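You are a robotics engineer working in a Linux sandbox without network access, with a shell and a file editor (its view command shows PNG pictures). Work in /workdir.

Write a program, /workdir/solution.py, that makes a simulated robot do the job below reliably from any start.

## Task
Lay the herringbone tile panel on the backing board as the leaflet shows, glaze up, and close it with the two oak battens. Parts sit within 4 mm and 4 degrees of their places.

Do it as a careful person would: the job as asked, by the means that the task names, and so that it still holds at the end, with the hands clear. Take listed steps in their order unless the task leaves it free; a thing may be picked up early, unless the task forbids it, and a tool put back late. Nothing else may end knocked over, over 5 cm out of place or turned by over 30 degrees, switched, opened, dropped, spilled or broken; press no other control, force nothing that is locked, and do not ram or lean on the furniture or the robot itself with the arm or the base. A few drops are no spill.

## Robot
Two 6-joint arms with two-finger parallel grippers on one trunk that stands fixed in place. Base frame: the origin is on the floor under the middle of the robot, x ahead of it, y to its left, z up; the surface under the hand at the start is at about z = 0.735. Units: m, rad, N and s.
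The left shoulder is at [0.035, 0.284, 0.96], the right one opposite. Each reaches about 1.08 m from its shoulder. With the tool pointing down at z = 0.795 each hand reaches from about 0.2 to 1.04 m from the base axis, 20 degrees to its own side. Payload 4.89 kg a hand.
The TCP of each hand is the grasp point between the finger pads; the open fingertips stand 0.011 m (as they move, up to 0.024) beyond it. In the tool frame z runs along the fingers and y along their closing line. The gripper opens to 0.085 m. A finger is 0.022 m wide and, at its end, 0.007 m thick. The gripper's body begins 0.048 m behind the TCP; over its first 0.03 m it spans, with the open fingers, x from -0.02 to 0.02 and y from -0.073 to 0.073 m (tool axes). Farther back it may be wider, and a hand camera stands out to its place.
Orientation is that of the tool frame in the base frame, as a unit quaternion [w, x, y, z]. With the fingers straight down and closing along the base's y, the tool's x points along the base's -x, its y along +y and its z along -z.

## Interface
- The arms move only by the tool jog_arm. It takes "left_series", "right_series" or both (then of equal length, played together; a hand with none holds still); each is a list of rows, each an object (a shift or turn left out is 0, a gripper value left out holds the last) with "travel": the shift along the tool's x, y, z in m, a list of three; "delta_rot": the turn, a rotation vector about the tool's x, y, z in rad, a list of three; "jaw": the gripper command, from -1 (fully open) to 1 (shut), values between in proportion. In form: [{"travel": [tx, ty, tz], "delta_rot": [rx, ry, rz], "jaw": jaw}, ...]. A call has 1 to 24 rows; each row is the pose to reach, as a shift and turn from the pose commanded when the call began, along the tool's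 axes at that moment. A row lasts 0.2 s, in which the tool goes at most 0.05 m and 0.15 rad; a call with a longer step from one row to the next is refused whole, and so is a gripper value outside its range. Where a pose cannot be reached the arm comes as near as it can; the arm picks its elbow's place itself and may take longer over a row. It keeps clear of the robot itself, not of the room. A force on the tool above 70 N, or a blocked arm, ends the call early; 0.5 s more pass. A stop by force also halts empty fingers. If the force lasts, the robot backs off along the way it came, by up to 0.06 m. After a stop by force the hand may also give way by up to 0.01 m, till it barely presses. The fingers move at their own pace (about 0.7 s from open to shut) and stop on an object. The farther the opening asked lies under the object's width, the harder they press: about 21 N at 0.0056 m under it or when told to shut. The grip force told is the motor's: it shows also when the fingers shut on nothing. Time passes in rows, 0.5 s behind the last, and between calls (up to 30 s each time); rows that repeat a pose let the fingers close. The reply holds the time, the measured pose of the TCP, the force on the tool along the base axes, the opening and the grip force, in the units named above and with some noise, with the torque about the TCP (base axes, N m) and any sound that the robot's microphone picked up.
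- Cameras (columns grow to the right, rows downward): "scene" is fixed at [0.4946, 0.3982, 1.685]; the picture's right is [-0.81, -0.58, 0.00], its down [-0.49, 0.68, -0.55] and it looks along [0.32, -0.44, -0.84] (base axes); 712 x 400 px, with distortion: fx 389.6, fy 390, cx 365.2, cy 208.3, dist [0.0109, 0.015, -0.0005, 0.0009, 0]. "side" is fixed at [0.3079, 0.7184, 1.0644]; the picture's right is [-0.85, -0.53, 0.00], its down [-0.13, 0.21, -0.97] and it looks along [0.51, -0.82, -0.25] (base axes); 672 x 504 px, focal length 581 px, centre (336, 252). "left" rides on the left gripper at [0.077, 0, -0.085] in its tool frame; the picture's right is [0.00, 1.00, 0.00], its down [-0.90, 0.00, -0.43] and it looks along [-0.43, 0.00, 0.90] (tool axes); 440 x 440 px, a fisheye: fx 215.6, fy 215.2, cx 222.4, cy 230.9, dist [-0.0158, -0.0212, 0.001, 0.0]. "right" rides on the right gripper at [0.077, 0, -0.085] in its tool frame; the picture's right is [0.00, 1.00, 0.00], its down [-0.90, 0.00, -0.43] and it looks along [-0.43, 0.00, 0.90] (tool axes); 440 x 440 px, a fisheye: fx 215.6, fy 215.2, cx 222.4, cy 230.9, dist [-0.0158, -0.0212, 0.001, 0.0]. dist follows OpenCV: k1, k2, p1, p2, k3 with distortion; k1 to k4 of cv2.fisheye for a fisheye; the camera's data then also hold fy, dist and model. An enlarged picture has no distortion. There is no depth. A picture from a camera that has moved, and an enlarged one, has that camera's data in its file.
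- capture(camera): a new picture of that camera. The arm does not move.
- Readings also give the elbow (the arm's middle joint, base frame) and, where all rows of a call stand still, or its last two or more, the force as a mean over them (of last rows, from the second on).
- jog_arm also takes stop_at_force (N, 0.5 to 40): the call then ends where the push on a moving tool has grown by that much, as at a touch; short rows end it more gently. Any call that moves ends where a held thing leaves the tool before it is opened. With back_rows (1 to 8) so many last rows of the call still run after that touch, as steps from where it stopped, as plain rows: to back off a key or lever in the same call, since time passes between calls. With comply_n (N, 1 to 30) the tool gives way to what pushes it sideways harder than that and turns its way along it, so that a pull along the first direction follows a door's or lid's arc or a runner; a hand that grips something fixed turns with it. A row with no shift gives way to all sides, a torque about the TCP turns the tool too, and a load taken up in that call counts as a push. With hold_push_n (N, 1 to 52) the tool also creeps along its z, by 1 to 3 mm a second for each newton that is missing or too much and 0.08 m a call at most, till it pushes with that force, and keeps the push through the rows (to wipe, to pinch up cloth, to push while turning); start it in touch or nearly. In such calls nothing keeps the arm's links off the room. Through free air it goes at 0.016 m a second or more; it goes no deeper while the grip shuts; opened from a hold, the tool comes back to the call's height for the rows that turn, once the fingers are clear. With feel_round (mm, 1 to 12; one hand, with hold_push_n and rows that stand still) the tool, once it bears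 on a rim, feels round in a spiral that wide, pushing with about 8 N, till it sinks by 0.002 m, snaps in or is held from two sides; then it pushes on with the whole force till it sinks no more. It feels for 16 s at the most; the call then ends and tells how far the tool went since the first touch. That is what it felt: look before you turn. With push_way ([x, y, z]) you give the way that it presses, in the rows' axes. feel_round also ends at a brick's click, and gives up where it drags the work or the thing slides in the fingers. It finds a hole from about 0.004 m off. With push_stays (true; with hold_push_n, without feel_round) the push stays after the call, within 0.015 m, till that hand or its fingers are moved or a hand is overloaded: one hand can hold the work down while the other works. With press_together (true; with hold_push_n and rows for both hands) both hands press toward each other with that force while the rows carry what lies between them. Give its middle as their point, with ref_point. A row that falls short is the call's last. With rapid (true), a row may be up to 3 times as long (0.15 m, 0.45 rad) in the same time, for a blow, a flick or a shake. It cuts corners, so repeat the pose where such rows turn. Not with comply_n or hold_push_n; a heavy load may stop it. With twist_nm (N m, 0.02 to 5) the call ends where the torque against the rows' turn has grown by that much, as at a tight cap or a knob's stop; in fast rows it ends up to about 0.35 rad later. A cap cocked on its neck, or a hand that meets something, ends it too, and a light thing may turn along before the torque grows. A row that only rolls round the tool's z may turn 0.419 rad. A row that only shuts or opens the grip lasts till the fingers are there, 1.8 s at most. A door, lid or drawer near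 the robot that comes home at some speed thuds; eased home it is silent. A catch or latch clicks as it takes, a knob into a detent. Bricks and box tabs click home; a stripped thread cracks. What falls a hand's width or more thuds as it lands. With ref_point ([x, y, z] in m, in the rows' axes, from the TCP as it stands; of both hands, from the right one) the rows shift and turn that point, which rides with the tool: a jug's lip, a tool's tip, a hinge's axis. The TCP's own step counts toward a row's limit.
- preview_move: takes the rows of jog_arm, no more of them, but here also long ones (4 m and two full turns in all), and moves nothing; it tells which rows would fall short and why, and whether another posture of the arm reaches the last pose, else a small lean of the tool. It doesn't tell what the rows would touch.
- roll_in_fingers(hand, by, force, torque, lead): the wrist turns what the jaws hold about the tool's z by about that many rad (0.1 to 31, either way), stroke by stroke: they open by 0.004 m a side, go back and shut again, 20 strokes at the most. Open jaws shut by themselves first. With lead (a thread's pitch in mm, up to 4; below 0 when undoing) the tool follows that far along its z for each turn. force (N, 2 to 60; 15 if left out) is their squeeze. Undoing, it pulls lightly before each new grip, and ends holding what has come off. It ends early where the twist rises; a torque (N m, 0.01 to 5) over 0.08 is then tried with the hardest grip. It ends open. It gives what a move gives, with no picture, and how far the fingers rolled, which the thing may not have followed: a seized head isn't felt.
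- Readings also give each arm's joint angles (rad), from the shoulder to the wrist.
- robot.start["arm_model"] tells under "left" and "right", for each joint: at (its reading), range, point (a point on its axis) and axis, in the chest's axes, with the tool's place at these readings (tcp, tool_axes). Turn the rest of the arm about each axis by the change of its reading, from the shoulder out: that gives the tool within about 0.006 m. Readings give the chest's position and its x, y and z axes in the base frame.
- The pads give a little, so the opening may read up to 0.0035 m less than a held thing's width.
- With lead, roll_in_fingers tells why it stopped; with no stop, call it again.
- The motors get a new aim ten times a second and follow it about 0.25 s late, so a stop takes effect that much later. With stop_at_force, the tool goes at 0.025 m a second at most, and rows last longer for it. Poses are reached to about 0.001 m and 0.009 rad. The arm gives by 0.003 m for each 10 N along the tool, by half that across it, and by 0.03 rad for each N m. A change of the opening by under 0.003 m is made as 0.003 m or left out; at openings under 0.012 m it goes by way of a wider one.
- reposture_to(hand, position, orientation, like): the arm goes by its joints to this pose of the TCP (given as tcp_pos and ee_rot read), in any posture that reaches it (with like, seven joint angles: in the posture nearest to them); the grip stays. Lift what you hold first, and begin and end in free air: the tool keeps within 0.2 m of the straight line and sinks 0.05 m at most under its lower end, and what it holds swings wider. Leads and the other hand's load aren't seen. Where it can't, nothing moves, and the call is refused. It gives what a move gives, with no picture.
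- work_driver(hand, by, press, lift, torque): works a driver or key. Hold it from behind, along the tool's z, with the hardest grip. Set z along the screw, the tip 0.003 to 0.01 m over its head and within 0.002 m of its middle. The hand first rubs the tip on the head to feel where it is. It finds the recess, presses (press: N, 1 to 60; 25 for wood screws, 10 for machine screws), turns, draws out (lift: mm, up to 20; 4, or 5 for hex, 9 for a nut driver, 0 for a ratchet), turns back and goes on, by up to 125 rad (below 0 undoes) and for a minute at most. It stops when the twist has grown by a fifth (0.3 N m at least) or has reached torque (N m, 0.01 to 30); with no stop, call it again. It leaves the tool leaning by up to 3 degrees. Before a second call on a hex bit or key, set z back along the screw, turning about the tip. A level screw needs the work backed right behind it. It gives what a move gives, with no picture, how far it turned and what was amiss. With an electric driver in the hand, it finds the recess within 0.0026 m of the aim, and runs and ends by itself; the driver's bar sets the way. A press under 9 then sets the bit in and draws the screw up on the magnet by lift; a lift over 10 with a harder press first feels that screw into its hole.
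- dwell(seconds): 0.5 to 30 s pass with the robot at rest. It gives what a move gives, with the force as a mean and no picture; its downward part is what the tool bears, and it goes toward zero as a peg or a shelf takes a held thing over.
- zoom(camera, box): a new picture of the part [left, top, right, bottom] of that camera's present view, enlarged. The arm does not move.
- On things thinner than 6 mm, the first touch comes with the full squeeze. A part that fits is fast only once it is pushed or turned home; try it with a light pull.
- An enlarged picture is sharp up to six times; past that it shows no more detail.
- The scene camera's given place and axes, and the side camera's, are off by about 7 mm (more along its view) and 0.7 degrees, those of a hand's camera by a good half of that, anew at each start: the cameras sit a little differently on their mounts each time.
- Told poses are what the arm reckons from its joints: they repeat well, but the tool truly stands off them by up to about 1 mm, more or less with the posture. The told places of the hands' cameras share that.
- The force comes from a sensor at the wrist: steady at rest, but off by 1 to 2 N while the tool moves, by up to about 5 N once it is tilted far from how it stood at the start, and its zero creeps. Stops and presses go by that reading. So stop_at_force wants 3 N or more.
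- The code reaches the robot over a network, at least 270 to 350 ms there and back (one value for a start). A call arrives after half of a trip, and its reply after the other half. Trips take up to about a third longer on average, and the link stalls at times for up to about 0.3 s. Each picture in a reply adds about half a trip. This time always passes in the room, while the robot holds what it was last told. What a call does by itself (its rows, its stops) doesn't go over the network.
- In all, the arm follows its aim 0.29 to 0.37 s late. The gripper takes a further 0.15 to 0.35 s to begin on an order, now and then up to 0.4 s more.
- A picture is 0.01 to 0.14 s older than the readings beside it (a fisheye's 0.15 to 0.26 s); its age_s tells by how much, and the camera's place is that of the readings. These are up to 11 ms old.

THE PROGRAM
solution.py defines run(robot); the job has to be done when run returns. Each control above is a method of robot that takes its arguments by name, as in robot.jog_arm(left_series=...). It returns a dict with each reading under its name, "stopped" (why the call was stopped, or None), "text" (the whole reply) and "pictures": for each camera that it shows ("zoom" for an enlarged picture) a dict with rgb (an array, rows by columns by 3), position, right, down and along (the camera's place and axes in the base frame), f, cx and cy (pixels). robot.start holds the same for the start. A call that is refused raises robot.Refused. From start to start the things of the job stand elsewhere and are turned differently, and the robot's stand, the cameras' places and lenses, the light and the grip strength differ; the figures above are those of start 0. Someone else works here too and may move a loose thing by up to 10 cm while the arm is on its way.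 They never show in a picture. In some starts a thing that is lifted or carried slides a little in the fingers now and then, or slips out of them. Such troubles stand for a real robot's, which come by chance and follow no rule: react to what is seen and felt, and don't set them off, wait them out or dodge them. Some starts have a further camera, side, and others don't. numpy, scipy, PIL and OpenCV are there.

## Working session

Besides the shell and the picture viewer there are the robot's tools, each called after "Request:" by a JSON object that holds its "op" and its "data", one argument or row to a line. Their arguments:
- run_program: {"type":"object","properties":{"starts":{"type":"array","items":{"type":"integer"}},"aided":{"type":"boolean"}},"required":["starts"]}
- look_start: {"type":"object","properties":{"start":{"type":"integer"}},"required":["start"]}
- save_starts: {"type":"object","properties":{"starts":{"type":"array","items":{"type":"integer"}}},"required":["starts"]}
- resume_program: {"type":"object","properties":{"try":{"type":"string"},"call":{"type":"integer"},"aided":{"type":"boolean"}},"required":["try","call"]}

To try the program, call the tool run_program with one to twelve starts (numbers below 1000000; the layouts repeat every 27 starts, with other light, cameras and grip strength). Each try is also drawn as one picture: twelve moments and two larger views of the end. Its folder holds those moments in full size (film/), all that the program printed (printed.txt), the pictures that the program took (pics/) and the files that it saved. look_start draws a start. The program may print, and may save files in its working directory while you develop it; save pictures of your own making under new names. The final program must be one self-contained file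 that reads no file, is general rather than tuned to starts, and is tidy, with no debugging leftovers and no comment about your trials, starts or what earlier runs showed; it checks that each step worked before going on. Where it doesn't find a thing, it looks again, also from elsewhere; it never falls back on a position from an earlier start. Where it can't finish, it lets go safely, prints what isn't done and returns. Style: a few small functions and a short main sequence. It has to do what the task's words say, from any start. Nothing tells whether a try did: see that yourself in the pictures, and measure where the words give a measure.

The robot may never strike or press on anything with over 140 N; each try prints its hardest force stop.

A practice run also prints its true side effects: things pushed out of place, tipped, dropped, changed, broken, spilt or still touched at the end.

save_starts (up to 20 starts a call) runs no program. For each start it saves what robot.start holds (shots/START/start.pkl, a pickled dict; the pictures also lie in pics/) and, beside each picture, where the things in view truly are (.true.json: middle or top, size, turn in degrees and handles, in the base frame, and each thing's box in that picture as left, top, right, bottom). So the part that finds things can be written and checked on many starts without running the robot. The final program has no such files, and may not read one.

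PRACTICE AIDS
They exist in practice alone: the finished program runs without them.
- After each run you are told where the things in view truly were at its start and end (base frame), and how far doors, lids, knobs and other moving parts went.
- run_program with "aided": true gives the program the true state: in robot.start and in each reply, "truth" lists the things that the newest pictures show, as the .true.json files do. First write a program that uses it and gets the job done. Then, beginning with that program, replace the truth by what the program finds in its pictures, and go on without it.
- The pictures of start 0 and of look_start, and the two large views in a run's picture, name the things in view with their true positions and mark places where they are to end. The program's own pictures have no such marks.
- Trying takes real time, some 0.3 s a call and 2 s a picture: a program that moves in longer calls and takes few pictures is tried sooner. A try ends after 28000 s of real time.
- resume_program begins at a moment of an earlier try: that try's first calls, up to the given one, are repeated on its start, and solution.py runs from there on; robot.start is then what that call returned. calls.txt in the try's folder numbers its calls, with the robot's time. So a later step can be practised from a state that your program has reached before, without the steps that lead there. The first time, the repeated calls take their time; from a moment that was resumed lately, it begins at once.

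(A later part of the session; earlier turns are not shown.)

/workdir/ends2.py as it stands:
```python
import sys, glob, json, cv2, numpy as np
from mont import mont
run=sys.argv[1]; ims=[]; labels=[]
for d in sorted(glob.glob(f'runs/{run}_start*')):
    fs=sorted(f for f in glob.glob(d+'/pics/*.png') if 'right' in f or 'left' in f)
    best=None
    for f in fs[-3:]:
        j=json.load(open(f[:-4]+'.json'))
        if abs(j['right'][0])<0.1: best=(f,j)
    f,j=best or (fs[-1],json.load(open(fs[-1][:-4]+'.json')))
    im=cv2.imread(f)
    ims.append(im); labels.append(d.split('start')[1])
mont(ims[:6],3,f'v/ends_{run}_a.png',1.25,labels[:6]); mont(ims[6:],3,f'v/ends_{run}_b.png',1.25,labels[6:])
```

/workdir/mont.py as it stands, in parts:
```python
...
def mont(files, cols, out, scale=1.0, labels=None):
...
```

Request:
{"op": "run_program", "data": {
  "starts": [158,170,171,172,173,174,175,176,177,178,179,180]
}}

```text
start 158: the program ran to its end; ended at 1329 s after 613 calls; force stops 0; side effects: none; picture: runs/025_start158/film.png
truly, at the start (base frame, m): long cream tile middle [0.689, 0.162, 0.744], turned 10.0 degrees; long cream tile middle [0.688, -0.255, 0.744], turned 3.0 degrees; long cream tile middle [0.663, 0.229, 0.744], turned -1.0 degrees; long green tile middle [0.671, -0.319, 0.744], turned 6.0 degrees; long green tile middle [0.657, 0.302, 0.744], turned 0.0 degrees; long green tile middle [0.643, -0.442, 0.744], turned -103.0 degrees; long green tile middle [0.839, 0.168, 0.744], turned 0.0 degrees; short cream tile middle [0.817, -0.248, 0.744], turned 176.0 degrees; short cream tile middle [1.027, 0.192, 0.744], turned 93.0 degrees; short green tile middle [0.808, -0.314, 0.744], turned -1.0 degrees; short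 green tile middle [0.803, 0.31, 0.744], turned -13.0 degrees; square cream tile middle [0.781, -0.399, 0.744], turned 41.0 degrees; square cream tile middle [1.03, -0.303, 0.744], turned 75.0 degrees; square cream tile middle [0.956, -0.269, 0.744], turned -59.0 degrees; square cream tile middle [0.983, 0.284, 0.744], turned 103.0 degrees; square green tile middle [0.959, -0.345, 0.744], turned -93.0 degrees
truly, at the end (base frame, m): long cream tile middle [0.891, -0.083, 0.758], turned 0.0 degrees; long cream tile middle [0.851, -0.044, 0.758], turned 0.0 degrees; long cream tile middle [0.811, -0.004, 0.758], turned 0.0 degrees; long green tile middle [0.812, -0.125, 0.758], turned 90.0 degrees; long green tile middle [0.891, 0.036, 0.758], turned 90.0 degrees; long green tile middle [0.931, -0.004, 0.758], turned -90.0 degrees; long green tile middle [0.771, -0.084, 0.758], turned 89.0 degrees; short cream tile middle [0.792, 0.036, 0.758], turned 180.0 degrees; short cream tile middle [0.911, -0.123, 0.758], turned -180.0 degrees; short green tile middle [0.852, -0.144, 0.758], turned -89.0 degrees; short green tile middle [0.852, 0.056, 0.758], turned -90.0 degrees; square cream tile middle [0.931, 0.076, 0.758], turned 90.0 degrees; square cream tile middle [0.772, -0.164, 0.758], turned 0.0 degrees; square cream tile middle [0.771, 0.076, 0.758], turned -90.0 degrees; square cream tile middle [0.931, -0.164, 0.758], turned 0.0 degrees; square green tile middle [0.892, -0.163, 0.758], turned -180.0 degrees

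start 170: the program ran to its end; ended at 1207 s after 586 calls; force stops 0; side effects: none; picture: runs/025_start170/film.png
truly, at the start (base frame, m): long cream tile middle [0.677, 0.069, 0.744], turned 0.0 degrees; long cream tile middle [0.733, -0.354, 0.744], turned -11.0 degrees; long cream tile middle [0.702, 0.134, 0.744], turned 4.0 degrees; long green tile middle [0.724, -0.432, 0.744], turned 0.0 degrees; long green tile middle [0.659, 0.226, 0.744], turned 1.0 degrees; long green tile middle [0.614, -0.55, 0.744], turned -110.0 degrees; long green tile middle [0.817, 0.064, 0.744], turned 0.0 degrees; short cream tile middle [0.872, -0.552, 0.744], turned -108.0 degrees; short cream tile middle [0.838, 0.14, 0.744], turned -17.0 degrees; short green tile middle [0.978, -0.463, 0.744], turned 111.0 degrees; short green tile middle [0.844, 0.216, 0.744], turned -3.0 degrees; square cream tile middle [0.789, -0.506, 0.744], turned 19.0 degrees; square cream tile middle [0.62, -0.307, 0.744], turned -29.0 degrees; square cream tile middle [1.02, -0.346, 0.744], turned -156.0 degrees; square cream tile middle [1.003, 0.068, 0.744], turned 52.0 degrees; square green tile middle [0.875, -0.373, 0.744], turned -53.0 degrees
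truly, at the end (base frame, m): long cream tile middle [0.811, -0.104, 0.758], turned 0.0 degrees; long cream tile middle [0.891, -0.183, 0.758], turned 0.0 degrees; long cream tile middle [0.851, -0.144, 0.758], turned 0.0 degrees; long green tile middle [0.812, -0.225, 0.758], turned -90.0 degrees; long green tile middle [0.891, -0.064, 0.758], turned 90.0 degrees; long green tile middle [0.931, -0.104, 0.758], turned -90.0 degrees; long green tile middle [0.772, -0.184, 0.758], turned -89.0 degrees; short cream tile middle [0.911, -0.224, 0.758], turned -180.0 degrees; short cream tile middle [0.791, -0.064, 0.758], turned 0.0 degrees; short green tile middle [0.851, -0.243, 0.758], turned 91.0 degrees; short green tile middle [0.852, -0.044, 0.758], turned -90.0 degrees; square cream tile middle [0.772, -0.024, 0.758], turned 0.0 degrees; square cream tile middle [0.931, -0.024, 0.758], turned -90.0 degrees; square cream tile middle [0.772, -0.264, 0.758], turned -179.0 degrees; square cream tile middle [0.931, -0.264, 0.758], turned 0.0 degrees; square green tile middle [0.812, -0.024, 0.758], turned -90.0 degrees

start 171: the program ran to its end; ended at 1308 s after 613 calls; force stops 0; side effects: none; picture: runs/025_start171/film.png
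truly, at the start (base frame, m): long cream tile middle [0.663, 0.167, 0.744], turned -5.0 degrees; long cream tile middle [0.698, -0.262, 0.744], turned 3.0 degrees; long cream tile middle [0.682, 0.243, 0.744], turned -5.0 degrees; long green tile middle [0.69, -0.327, 0.744], turned 0.0 degrees; long green tile middle [0.672, 0.315, 0.744], turned 0.0 degrees; long green tile middle [0.669, -0.443, 0.744], turned -96.0 degrees; long green tile middle [0.837, 0.191, 0.744], turned 13.0 degrees; short cream tile middle [0.811, -0.356, 0.744], turned -139.0 degrees; short cream tile middle [0.994, 0.227, 0.744], turned 87.0 degrees; short green tile middle [0.984, -0.28, 0.744], turned -64.0 degrees; short green tile middle [0.803, 0.293, 0.744], turned 172.0 degrees; square cream tile middle [0.975, -0.367, 0.744], turned 104.0 degrees; square cream tile middle [0.898, -0.375, 0.744], turned -64.0 degrees; square cream tile middle [0.814, -0.271, 0.744], turned 9.0 degrees; square cream tile middle [0.896, 0.279, 0.744], turned -134.0 degrees; square green tile middle [0.864, -0.442, 0.744], turned 81.0 degrees
truly, at the end (base frame, m): long cream tile middle [0.811, -0.004, 0.758], turned 0.0 degrees; long cream tile middle [0.852, -0.044, 0.758], turned 0.0 degrees; long cream tile middle [0.891, -0.083, 0.758], turned 0.0 degrees; long green tile middle [0.812, -0.125, 0.758], turned -90.0 degrees; long green tile middle [0.891, 0.036, 0.758], turned -90.0 degrees; long green tile middle [0.931, -0.004, 0.758], turned -90.0 degrees; long green tile middle [0.771, -0.085, 0.758], turned 89.0 degrees; short cream tile middle [0.791, 0.036, 0.758], turned -180.0 degrees; short cream tile middle [0.911, -0.124, 0.758], turned -180.0 degrees; short green tile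 middle [0.851, -0.144, 0.758], turned -90.0 degrees; short green tile middle [0.851, 0.056, 0.758], turned 90.0 degrees; square cream tile middle [0.772, -0.165, 0.758], turned 90.0 degrees; square cream tile middle [0.931, -0.164, 0.758], turned 0.0 degrees; square cream tile middle [0.772, 0.076, 0.758], turned 0.0 degrees; square cream tile middle [0.931, 0.076, 0.758], turned 180.0 degrees; square green tile middle [0.811, 0.076, 0.758], turned 90.0 degrees
Looking again, as the part slipped out of the fingers.

start 172: the program ran to its end; ended at 1321 s after 628 calls; force stops 0; side effects: none; picture: runs/025_start172/film.png
truly, at the start (base frame, m): long cream tile middle [0.715, 0.112, 0.744], turned 5.0 degrees; long cream tile middle [0.691, -0.297, 0.744], turned -5.0 degrees; long cream tile middle [0.675, 0.191, 0.744], turned -170.0 degrees; long green tile middle [0.688, -0.368, 0.744], turned 4.0 degrees; long green tile middle [0.682, 0.262, 0.744], turned 1.0 degrees; long green tile middle [0.718, -0.474, 0.744], turned 132.0 degrees; long green tile middle [0.882, 0.132, 0.744], turned 0.0 degrees; short cream tile middle [0.813, -0.306, 0.744], turned 5.0 degrees; short cream tile middle [1.011, 0.227, 0.744], turned 166.0 degrees; short green tile middle [0.886, -0.405, 0.744], turned 3.0 degrees; short green tile middle [0.829, 0.229, 0.744], turned -78.0 degrees; square cream tile middle [0.974, -0.336, 0.744], turned 146.0 degrees; square cream tile middle [1.054, -0.32, 0.744], turned 127.0 degrees; square cream tile middle [0.895, -0.329, 0.744], turned -8.0 degrees; square cream tile middle [0.999, 0.13, 0.744], turned 87.0 degrees; square green tile middle [0.866, -0.498, 0.744], turned 38.0 degrees
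truly, at the end (base frame, m): long cream tile middle [0.891, -0.133, 0.758], turned 0.0 degrees; long cream tile middle [0.851, -0.094, 0.758], turned 0.0 degrees; long cream tile middle [0.81, -0.054, 0.758], turned -180.0 degrees; long green tile middle [0.931, -0.054, 0.758], turned 90.0 degrees; long green tile middle [0.811, -0.175, 0.758], turned 90.0 degrees; long green tile middle [0.891, -0.014, 0.758], turned 90.0 degrees; long green tile middle [0.772, -0.134, 0.758], turned -90.0 degrees; short cream tile middle [0.791, -0.014, 0.758], turned 0.0 degrees; short cream tile middle [0.911, -0.173, 0.758], turned -180.0 degrees; short green tile middle [0.851, -0.193, 0.758], turned 90.0 degrees; short green tile middle [0.852, 0.006, 0.758], turned -90.0 degrees; square cream tile middle [0.773, 0.026, 0.758], turned -180.0 degrees; square cream tile middle [0.931, -0.214, 0.758], turned 180.0 degrees; square cream tile middle [0.931, 0.026, 0.758], turned 0.0 degrees; square cream tile middle [0.771, -0.214, 0.758], turned 0.0 degrees; square green tile middle [0.812, 0.026, 0.758], turned 0.0 degrees
Looking again, as the fingers did not get the part.

start 173: the program ran to its end; ended at 1215 s after 585 calls; force stops 0; side effects: none; picture: runs/025_start173/film.png
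truly, at the start (base frame, m): long cream tile middle [0.687, 0.229, 0.744], turned -12.0 degrees; long cream tile middle [0.675, -0.232, 0.744], turned -4.0 degrees; long cream tile middle [0.949, 0.263, 0.744], turned -95.0 degrees; long green tile middle [0.647, -0.394, 0.744], turned 36.0 degrees; long green tile middle [0.73, 0.355, 0.744], turned 1.0 degrees; long green tile middle [0.784, -0.393, 0.744], turned -69.0 degrees; long green tile middle [0.827, 0.213, 0.744], turned 3.0 degrees; short cream tile middle [0.623, -0.119, 0.744], turned -1.0 degrees; short cream tile middle [0.826, 0.29, 0.744], turned -9.0 degrees; short green tile middle [0.829, -0.268, 0.744], turned 2.0 degrees; short green tile middle [0.673, 0.298, 0.744], turned -179.0 degrees; square cream tile middle [0.949, -0.364, 0.744], turned 53.0 degrees; square cream tile middle [0.883, -0.341, 0.744], turned -88.0 degrees; square cream tile middle [0.992, -0.245, 0.744], turned 126.0 degrees; square cream tile middle [0.842, 0.373, 0.744], turned -121.0 degrees; square green tile middle [0.914, -0.224, 0.744], turned 44.0 degrees
truly, at the end (base frame, m): long cream tile middle [0.851, 0.007, 0.758], turned 0.0 degrees; long cream tile middle [0.812, 0.046, 0.758], turned 0.0 degrees; long cream tile middle [0.891, -0.033, 0.758], turned 180.0 degrees; long green tile middle [0.811, -0.075, 0.758], turned 90.0 degrees; long green tile middle [0.931, 0.046, 0.758], turned 90.0 degrees; long green tile middle [0.771, -0.034, 0.758], turned -89.0 degrees; long green tile middle [0.891, 0.086, 0.758], turned 90.0 degrees; short cream tile middle [0.792, 0.086, 0.758], turned 0.0 degrees; short cream tile middle [0.911, -0.073, 0.758], turned 0.0 degrees; short green tile middle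 [0.851, -0.094, 0.758], turned 90.0 degrees; short green tile middle [0.852, 0.106, 0.758], turned -90.0 degrees; square cream tile middle [0.931, -0.114, 0.758], turned 0.0 degrees; square cream tile middle [0.771, 0.126, 0.758], turned -90.0 degrees; square cream tile middle [0.772, -0.114, 0.758], turned 90.0 degrees; square cream tile middle [0.931, 0.126, 0.758], turned 180.0 degrees; square green tile middle [0.811, 0.126, 0.758], turned 0.0 degrees
Looking again, as the part slipped out of the fingers.
Looking again, as the part slipped out of the fingers.

start 174: the program ran to its end; ended at 1285 s after 583 calls; force stops 0; side effects: none; picture: runs/025_start174/film.png
truly, at the start (base frame, m): long cream tile middle [0.674, 0.165, 0.744], turned 2.0 degrees; long cream tile middle [0.678, -0.266, 0.744], turned 5.0 degrees; long cream tile middle [0.686, 0.237, 0.744], turned -175.0 degrees; long green tile middle [0.687, -0.359, 0.744], turned -2.0 degrees; long green tile middle [0.691, 0.31, 0.744], turned 11.0 degrees; long green tile middle [0.71, -0.452, 0.744], turned -5.0 degrees; long green tile middle [0.853, 0.174, 0.744], turned -6.0 degrees; short cream tile middle [0.819, -0.258, 0.744], turned 0.0 degrees; short cream tile middle [0.831, 0.244, 0.744], turned 7.0 degrees; short green tile middle [0.835, -0.337, 0.744], turned 7.0 degrees; short green tile middle [0.829, 0.319, 0.744], turned -10.0 degrees; square cream tile middle [0.957, -0.396, 0.744], turned -25.0 degrees; square cream tile middle [1.041, -0.333, 0.744], turned -8.0 degrees; square cream tile middle [0.928, -0.267, 0.744], turned -40.0 degrees; square cream tile middle [0.949, 0.318, 0.744], turned -87.0 degrees; square green tile middle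 [0.884, -0.433, 0.744], turned 8.0 degrees
truly, at the end (base frame, m): long cream tile middle [0.811, -0.004, 0.758], turned 0.0 degrees; long cream tile middle [0.851, -0.043, 0.758], turned 0.0 degrees; long cream tile middle [0.891, -0.083, 0.758], turned 180.0 degrees; long green tile middle [0.931, -0.004, 0.758], turned -90.0 degrees; long green tile middle [0.891, 0.036, 0.758], turned 90.0 degrees; long green tile middle [0.812, -0.124, 0.758], turned -89.0 degrees; long green tile middle [0.771, -0.084, 0.758], turned -90.0 degrees; short cream tile middle [0.791, 0.036, 0.758], turned 0.0 degrees; short cream tile middle [0.911, -0.124, 0.758], turned 0.0 degrees; short green tile middle [0.851, -0.144, 0.758], turned 91.0 degrees; short green tile middle [0.851, 0.056, 0.758], turned -90.0 degrees; square cream tile middle [0.772, -0.164, 0.758], turned 0.0 degrees; square cream tile middle [0.931, -0.164, 0.758], turned -90.0 degrees; square cream tile middle [0.772, 0.076, 0.758], turned 0.0 degrees; square cream tile middle [0.93, 0.076, 0.758], turned 0.0 degrees; square green tile middle [0.811, 0.076, 0.758], turned 0.0 degrees
Looking again, as the fingers did not get the part.

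start 175: the program ran to its end; ended at 1345 s after 624 calls; force stops 0; side effects: none; picture: runs/025_start175/film.png
truly, at the start (base frame, m): long cream tile middle [0.686, 0.218, 0.744], turned 6.0 degrees; long cream tile middle [0.688, -0.214, 0.744], turned 3.0 degrees; long cream tile middle [0.693, 0.3, 0.744], turned 14.0 degrees; long green tile middle [0.689, -0.284, 0.744], turned 0.0 degrees; long green tile middle [0.645, 0.374, 0.744], turned -6.0 degrees; long green tile middle [0.66, -0.383, 0.744], turned -114.0 degrees; long green tile middle [0.979, 0.226, 0.744], turned -174.0 degrees; short cream tile middle [0.838, -0.209, 0.744], turned 4.0 degrees; short cream tile middle [1.018, 0.349, 0.744], turned 146.0 degrees; short green tile middle [0.809, -0.269, 0.744], turned -1.0 degrees; short green tile middle [0.804, 0.318, 0.744], turned -104.0 degrees; square cream tile middle [0.989, -0.303, 0.744], turned 57.0 degrees; square cream tile middle [0.893, -0.329, 0.744], turned -17.0 degrees; square cream tile middle [0.949, -0.232, 0.744], turned 86.0 degrees; square cream tile middle [0.813, 0.229, 0.744], turned -107.0 degrees; square green tile middle [0.772, -0.355, 0.744], turned -156.0 degrees
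truly, at the end (base frame, m): long cream tile middle [0.811, 0.047, 0.758], turned 0.0 degrees; long cream tile middle [0.851, 0.007, 0.758], turned -1.0 degrees; long cream tile middle [0.891, -0.033, 0.758], turned 0.0 degrees; long green tile middle [0.811, -0.075, 0.758], turned -90.0 degrees; long green tile middle [0.931, 0.046, 0.758], turned -90.0 degrees; long green tile middle [0.891, 0.086, 0.758], turned -90.0 degrees; long green tile middle [0.771, -0.033, 0.758], turned -90.0 degrees; short cream tile middle [0.791, 0.086, 0.758], turned 0.0 degrees; short cream tile middle [0.911, -0.073, 0.758], turned -180.0 degrees; short green tile middle [0.851, -0.094, 0.758], turned -90.0 degrees; short green tile middle [0.851, 0.106, 0.758], turned -90.0 degrees; square cream tile middle [0.772, -0.114, 0.758], turned 90.0 degrees; square cream tile middle [0.771, 0.126, 0.758], turned 0.0 degrees; square cream tile middle [0.931, -0.114, 0.758], turned 0.0 degrees; square cream tile middle [0.931, 0.126, 0.758], turned 180.0 degrees; square green tile middle [0.811, 0.126, 0.758], turned -180.0 degrees
Looking again, as the fingers did not get the part.

start 176: the program ran to its end; ended at 1273 s after 602 calls; force stops 0; side effects: none; picture: runs/025_start176/film.png
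truly, at the start (base frame, m): long cream tile middle [0.66, 0.109, 0.744], turned 4.0 degrees; long cream tile middle [0.705, -0.311, 0.744], turned -1.0 degrees; long cream tile middle [0.683, 0.176, 0.744], turned 2.0 degrees; long green tile middle [0.693, -0.368, 0.744], turned -1.0 degrees; long green tile middle [0.675, 0.264, 0.744], turned -170.0 degrees; long green tile middle [0.739, -0.463, 0.744], turned 0.0 degrees; long green tile middle [0.869, 0.124, 0.744], turned 2.0 degrees; short cream tile middle [0.803, -0.337, 0.744], turned 87.0 degrees; short cream tile middle [0.806, 0.2, 0.744], turned -1.0 degrees; short green tile middle [1.004, -0.44, 0.744], turned -90.0 degrees; short green tile middle [0.891, 0.26, 0.744], turned 6.0 degrees; square cream tile middle [0.868, -0.306, 0.744], turned -152.0 degrees; square cream tile middle [0.889, -0.435, 0.744], turned -76.0 degrees; square cream tile middle [0.964, -0.33, 0.744], turned -112.0 degrees; square cream tile middle [0.909, 0.194, 0.744], turned 24.0 degrees; square green tile middle [0.887, -0.372, 0.744], turned 15.0 degrees
truly, at the end (base frame, m): long cream tile middle [0.812, -0.054, 0.758], turned 0.0 degrees; long cream tile middle [0.891, -0.133, 0.758], turned 0.0 degrees; long cream tile middle [0.851, -0.094, 0.758], turned 0.0 degrees; long green tile middle [0.931, -0.054, 0.758], turned -90.0 degrees; long green tile middle [0.811, -0.174, 0.758], turned -90.0 degrees; long green tile middle [0.891, -0.014, 0.758], turned -90.0 degrees; long green tile middle [0.772, -0.134, 0.758], turned 90.0 degrees; short cream tile middle [0.792, -0.014, 0.758], turned 0.0 degrees; short cream tile middle [0.911, -0.173, 0.758], turned 0.0 degrees; short green tile middle [0.851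, -0.195, 0.758], turned -90.0 degrees; short green tile middle [0.852, 0.006, 0.758], turned 90.0 degrees; square cream tile middle [0.772, 0.026, 0.758], turned 180.0 degrees; square cream tile middle [0.931, -0.213, 0.758], turned 0.0 degrees; square cream tile middle [0.771, -0.214, 0.758], turned -90.0 degrees; square cream tile middle [0.931, 0.026, 0.758], turned 90.0 degrees; square green tile middle [0.812, 0.026, 0.758], turned 0.0 degrees

start 177: the program ran to its end; ended at 1411 s after 654 calls; force stops 0; side effects: none; picture: runs/025_start177/film.png
truly, at the start (base frame, m): long cream tile middle [0.683, 0.173, 0.744], turned -1.0 degrees; long cream tile middle [0.668, -0.262, 0.744], turned 7.0 degrees; long cream tile middle [0.674, 0.241, 0.744], turned 4.0 degrees; long green tile middle [0.731, -0.45, 0.744], turned 1.0 degrees; long green tile middle [0.691, 0.317, 0.744], turned 9.0 degrees; long green tile middle [0.648, -0.355, 0.744], turned -150.0 degrees; long green tile middle [0.839, 0.168, 0.744], turned 0.0 degrees; short cream tile middle [0.799, -0.263, 0.744], turned -4.0 degrees; short cream tile middle [0.883, 0.233, 0.744], turned -158.0 degrees; short green tile middle [0.768, -0.335, 0.744], turned 16.0 degrees; short green tile middle [0.815, 0.307, 0.744], turned 0.0 degrees; square cream tile middle [0.878, -0.275, 0.744], turned 10.0 degrees; square cream tile middle [1.056, -0.416, 0.744], turned -12.0 degrees; square cream tile middle [0.989, -0.282, 0.744], turned -109.0 degrees; square cream tile middle [0.979, 0.249, 0.744], turned -27.0 degrees; square green tile middle [0.87, -0.387, 0.744], turned 127.0 degrees
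truly, at the end (base frame, m): long cream tile middle [0.891, -0.083, 0.758], turned 0.0 degrees; long cream tile middle [0.811, -0.003, 0.758], turned 0.0 degrees; long cream tile middle [0.851, -0.043, 0.758], turned 0.0 degrees; long green tile middle [0.811, -0.124, 0.758], turned 90.0 degrees; long green tile middle [0.891, 0.036, 0.758], turned 90.0 degrees; long green tile middle [0.931, -0.004, 0.758], turned -90.0 degrees; long green tile middle [0.771, -0.084, 0.758], turned -91.0 degrees; short cream tile middle [0.792, 0.036, 0.758], turned 0.0 degrees; short cream tile middle [0.911, -0.124, 0.758], turned 0.0 degrees; short green tile middle [0.851, 0.056, 0.758], turned 90.0 degrees; short green tile middle [0.852, -0.144, 0.758], turned -89.0 degrees; square cream tile middle [0.931, 0.076, 0.758], turned 90.0 degrees; square cream tile middle [0.772, -0.164, 0.758], turned 0.0 degrees; square cream tile middle [0.772, 0.076, 0.758], turned -90.0 degrees; square cream tile middle [0.931, -0.164, 0.758], turned -90.0 degrees; square green tile middle [0.812, 0.076, 0.758], turned 90.0 degrees

start 178: the program ran to its end; ended at 1227 s after 598 calls; force stops 0; side effects: none; picture: runs/025_start178/film.png
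truly, at the start (base frame, m): long cream tile middle [0.665, 0.214, 0.744], turned 0.0 degrees; long cream tile middle [0.703, -0.205, 0.744], turned 3.0 degrees; long cream tile middle [0.686, 0.292, 0.744], turned -1.0 degrees; long green tile middle [0.69, -0.277, 0.744], turned 0.0 degrees; long green tile middle [0.675, 0.373, 0.744], turned -3.0 degrees; long green tile middle [0.673, -0.401, 0.744], turned 71.0 degrees; long green tile middle [0.807, 0.223, 0.744], turned 4.0 degrees; short cream tile middle [0.848, -0.227, 0.744], turned 72.0 degrees; short cream tile middle [1.007, 0.362, 0.744], turned 38.0 degrees; short green tile middle [1.008, -0.293, 0.744], turned -9.0 degrees; short green tile middle [0.894, 0.313, 0.744], turned 69.0 degrees; square cream tile middle [0.789, -0.35, 0.744], turned -47.0 degrees; square cream tile middle [0.91, -0.33, 0.744], turned -102.0 degrees; square cream tile middle [0.941, -0.212, 0.744], turned 169.0 degrees; square cream tile middle [0.974, 0.252, 0.744], turned -96.0 degrees; square green tile middle [0.973, -0.376, 0.744], turned -166.0 degrees
truly, at the end (base frame, m): long cream tile middle [0.811, 0.047, 0.758], turned 0.0 degrees; long cream tile middle [0.891, -0.034, 0.758], turned 0.0 degrees; long cream tile middle [0.851, 0.006, 0.758], turned 0.0 degrees; long green tile middle [0.771, -0.034, 0.758], turned -89.0 degrees; long green tile middle [0.931, 0.046, 0.758], turned -90.0 degrees; long green tile middle [0.812, -0.074, 0.758], turned 90.0 degrees; long green tile middle [0.892, 0.086, 0.758], turned 90.0 degrees; short cream tile middle [0.791, 0.086, 0.758], turned 0.0 degrees; short cream tile middle [0.911, -0.074, 0.758], turned 0.0 degrees; short green tile middle [0.852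, -0.093, 0.758], turned -90.0 degrees; short green tile middle [0.852, 0.106, 0.758], turned 90.0 degrees; square cream tile middle [0.931, 0.126, 0.758], turned 0.0 degrees; square cream tile middle [0.772, 0.126, 0.758], turned -90.0 degrees; square cream tile middle [0.931, -0.114, 0.758], turned 90.0 degrees; square cream tile middle [0.772, -0.114, 0.758], turned -90.0 degrees; square green tile middle [0.891, -0.114, 0.758], turned -90.0 degrees
Looking again, as the part slipped out of the fingers.

start 179: the program ran to its end; ended at 1366 s after 649 calls; force stops 0; side effects: none; picture: runs/025_start179/film.png
truly, at the start (base frame, m): long cream tile middle [0.694, 0.064, 0.744], turned 3.0 degrees; long cream tile middle [0.671, -0.353, 0.744], turned 2.0 degrees; long cream tile middle [0.696, 0.134, 0.744], turned -3.0 degrees; long green tile middle [0.658, -0.441, 0.744], turned 3.0 degrees; long green tile middle [0.674, 0.225, 0.744], turned 0.0 degrees; long green tile middle [0.664, -0.518, 0.744], turned -175.0 degrees; long green tile middle [0.834, 0.075, 0.744], turned 1.0 degrees; short cream tile middle [0.855, -0.362, 0.744], turned 1.0 degrees; short cream tile middle [0.819, 0.137, 0.744], turned 0.0 degrees; short green tile middle [0.819, -0.427, 0.744], turned 0.0 degrees; short green tile middle [0.813, 0.203, 0.744], turned -18.0 degrees; square cream tile middle [0.778, -0.509, 0.744], turned 6.0 degrees; square cream tile middle [1.049, -0.434, 0.744], turned -94.0 degrees; square cream tile middle [0.938, -0.495, 0.744], turned 37.0 degrees; square cream tile middle [0.936, 0.097, 0.744], turned 175.0 degrees; square green tile middle [0.939, -0.424, 0.744], turned 175.0 degrees
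truly, at the end (base frame, m): long cream tile middle [0.812, -0.103, 0.758], turned 0.0 degrees; long cream tile middle [0.891, -0.183, 0.758], turned 0.0 degrees; long cream tile middle [0.851, -0.144, 0.758], turned 0.0 degrees; long green tile middle [0.931, -0.104, 0.758], turned 90.0 degrees; long green tile middle [0.812, -0.225, 0.758], turned 90.0 degrees; long green tile middle [0.891, -0.064, 0.758], turned -90.0 degrees; long green tile middle [0.771, -0.184, 0.758], turned 91.0 degrees; short cream tile middle [0.911, -0.224, 0.758], turned 0.0 degrees; short cream tile middle [0.792, -0.064, 0.758], turned 0.0 degrees; short green tile middle [0.851, -0.044, 0.758], turned -90.0 degrees; short green tile middle [0.851, -0.244, 0.758], turned 90.0 degrees; square cream tile middle [0.931, -0.024, 0.758], turned 0.0 degrees; square cream tile middle [0.772, -0.264, 0.758], turned -90.0 degrees; square cream tile middle [0.772, -0.024, 0.758], turned 0.0 degrees; square cream tile middle [0.931, -0.264, 0.758], turned -90.0 degrees; square green tile middle [0.811, -0.024, 0.758], turned -180.0 degrees
Looking again, as the fingers met something.
Looking again, as the part is not where it was.
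Looking again, as the part slipped out of the fingers.

start 180: the program ran to its end; ended at 1281 s after 601 calls; force stops 0; side effects: none; picture: runs/025_start180/film.png
truly, at the start (base frame, m): long cream tile middle [0.701, 0.181, 0.744], turned -1.0 degrees; long cream tile middle [0.699, -0.266, 0.744], turned 2.0 degrees; long cream tile middle [0.69, 0.237, 0.744], turned 0.0 degrees; long green tile middle [0.661, -0.332, 0.744], turned 2.0 degrees; long green tile middle [0.691, 0.314, 0.744], turned 10.0 degrees; long green tile middle [0.663, -0.437, 0.744], turned -160.0 degrees; long green tile middle [0.836, 0.176, 0.744], turned -3.0 degrees; short cream tile middle [0.824, -0.269, 0.744], turned 3.0 degrees; short cream tile middle [1.039, 0.201, 0.744], turned 11.0 degrees; short green tile middle [0.803, -0.338, 0.744], turned 8.0 degrees; short green tile middle [0.808, 0.286, 0.744], turned -74.0 degrees; square cream tile middle [0.789, -0.406, 0.744], turned -174.0 degrees; square cream tile middle [0.913, -0.394, 0.744], turned -122.0 degrees; square cream tile middle [0.957, -0.271, 0.744], turned 157.0 degrees; square cream tile middle [0.934, 0.2, 0.744], turned -3.0 degrees; square green tile middle [1.04, -0.356, 0.744], turned -8.0 degrees
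truly, at the end (base frame, m): long cream tile middle [0.891, -0.083, 0.758], turned 0.0 degrees; long cream tile middle [0.851, -0.043, 0.758], turned 0.0 degrees; long cream tile middle [0.811, -0.003, 0.758], turned 0.0 degrees; long green tile middle [0.931, -0.004, 0.758], turned 90.0 degrees; long green tile middle [0.892, 0.036, 0.758], turned 90.0 degrees; long green tile middle [0.812, -0.125, 0.758], turned -89.0 degrees; long green tile middle [0.771, -0.084, 0.758], turned -90.0 degrees; short cream tile middle [0.792, 0.036, 0.758], turned 0.0 degrees; short cream tile middle [0.911, -0.124, 0.758], turned 0.0 degrees; short green tile middle [0.852, -0.144, 0.758], turned 91.0 degrees; short green tile middle [0.852, 0.056, 0.758], turned -90.0 degrees; square cream tile middle [0.772, 0.076, 0.758], turned 180.0 degrees; square cream tile middle [0.931, -0.164, 0.758], turned -180.0 degrees; square cream tile middle [0.771, -0.164, 0.758], turned -180.0 degrees; square cream tile middle [0.931, 0.076, 0.758], turned -90.0 degrees; square green tile middle [0.892, -0.164, 0.758], turned -90.0 degrees
Looking again, as the fingers did not find the part's top.
```

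```bash
cd /workdir; python ends2.py 025; python - <<'E'
from mont import mont
mont(['v/ends_025_a.png','v/ends_025_b.png'],1,'v/ends_025.png',0.62)
E
md5sum solution.py runs/025_start180/solution.py; grep -l "Not done" runs/025_*/printed.txt; grep -n -i "open(\|pickle\|truth\|log(" solution.py
```

```text
4b074f47ca43a018fdbd087c31e8265c  solution.py
4b074f47ca43a018fdbd087c31e8265c  runs/025_start180/solution.py
252:    red, green, blue = np.moveaxis(np.log(rgb), -1, 0)
```

View /workdir/v/ends_025.png

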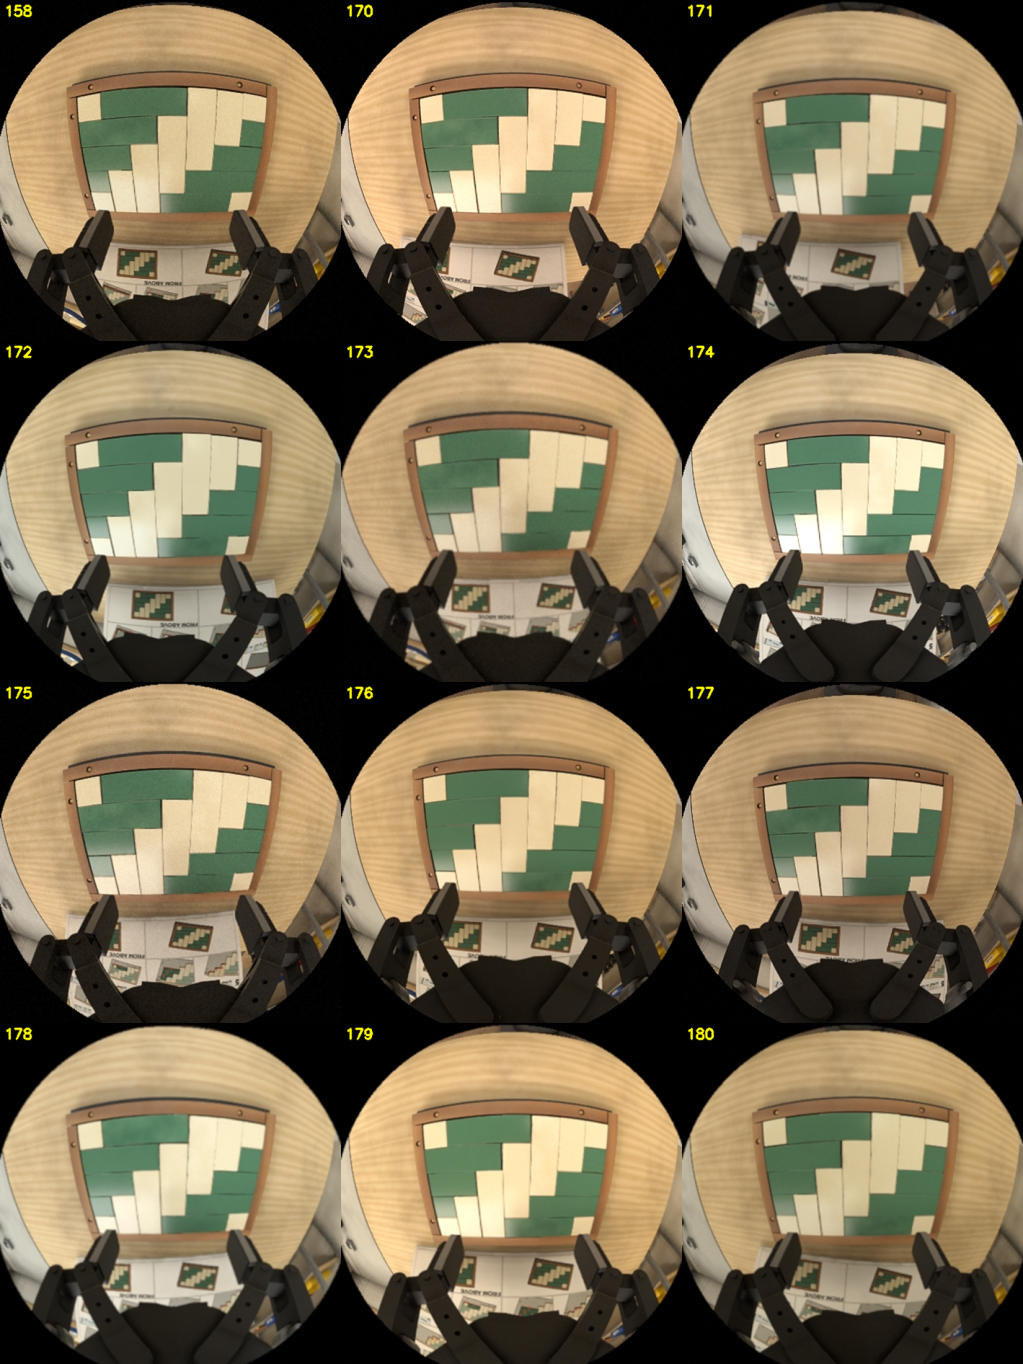

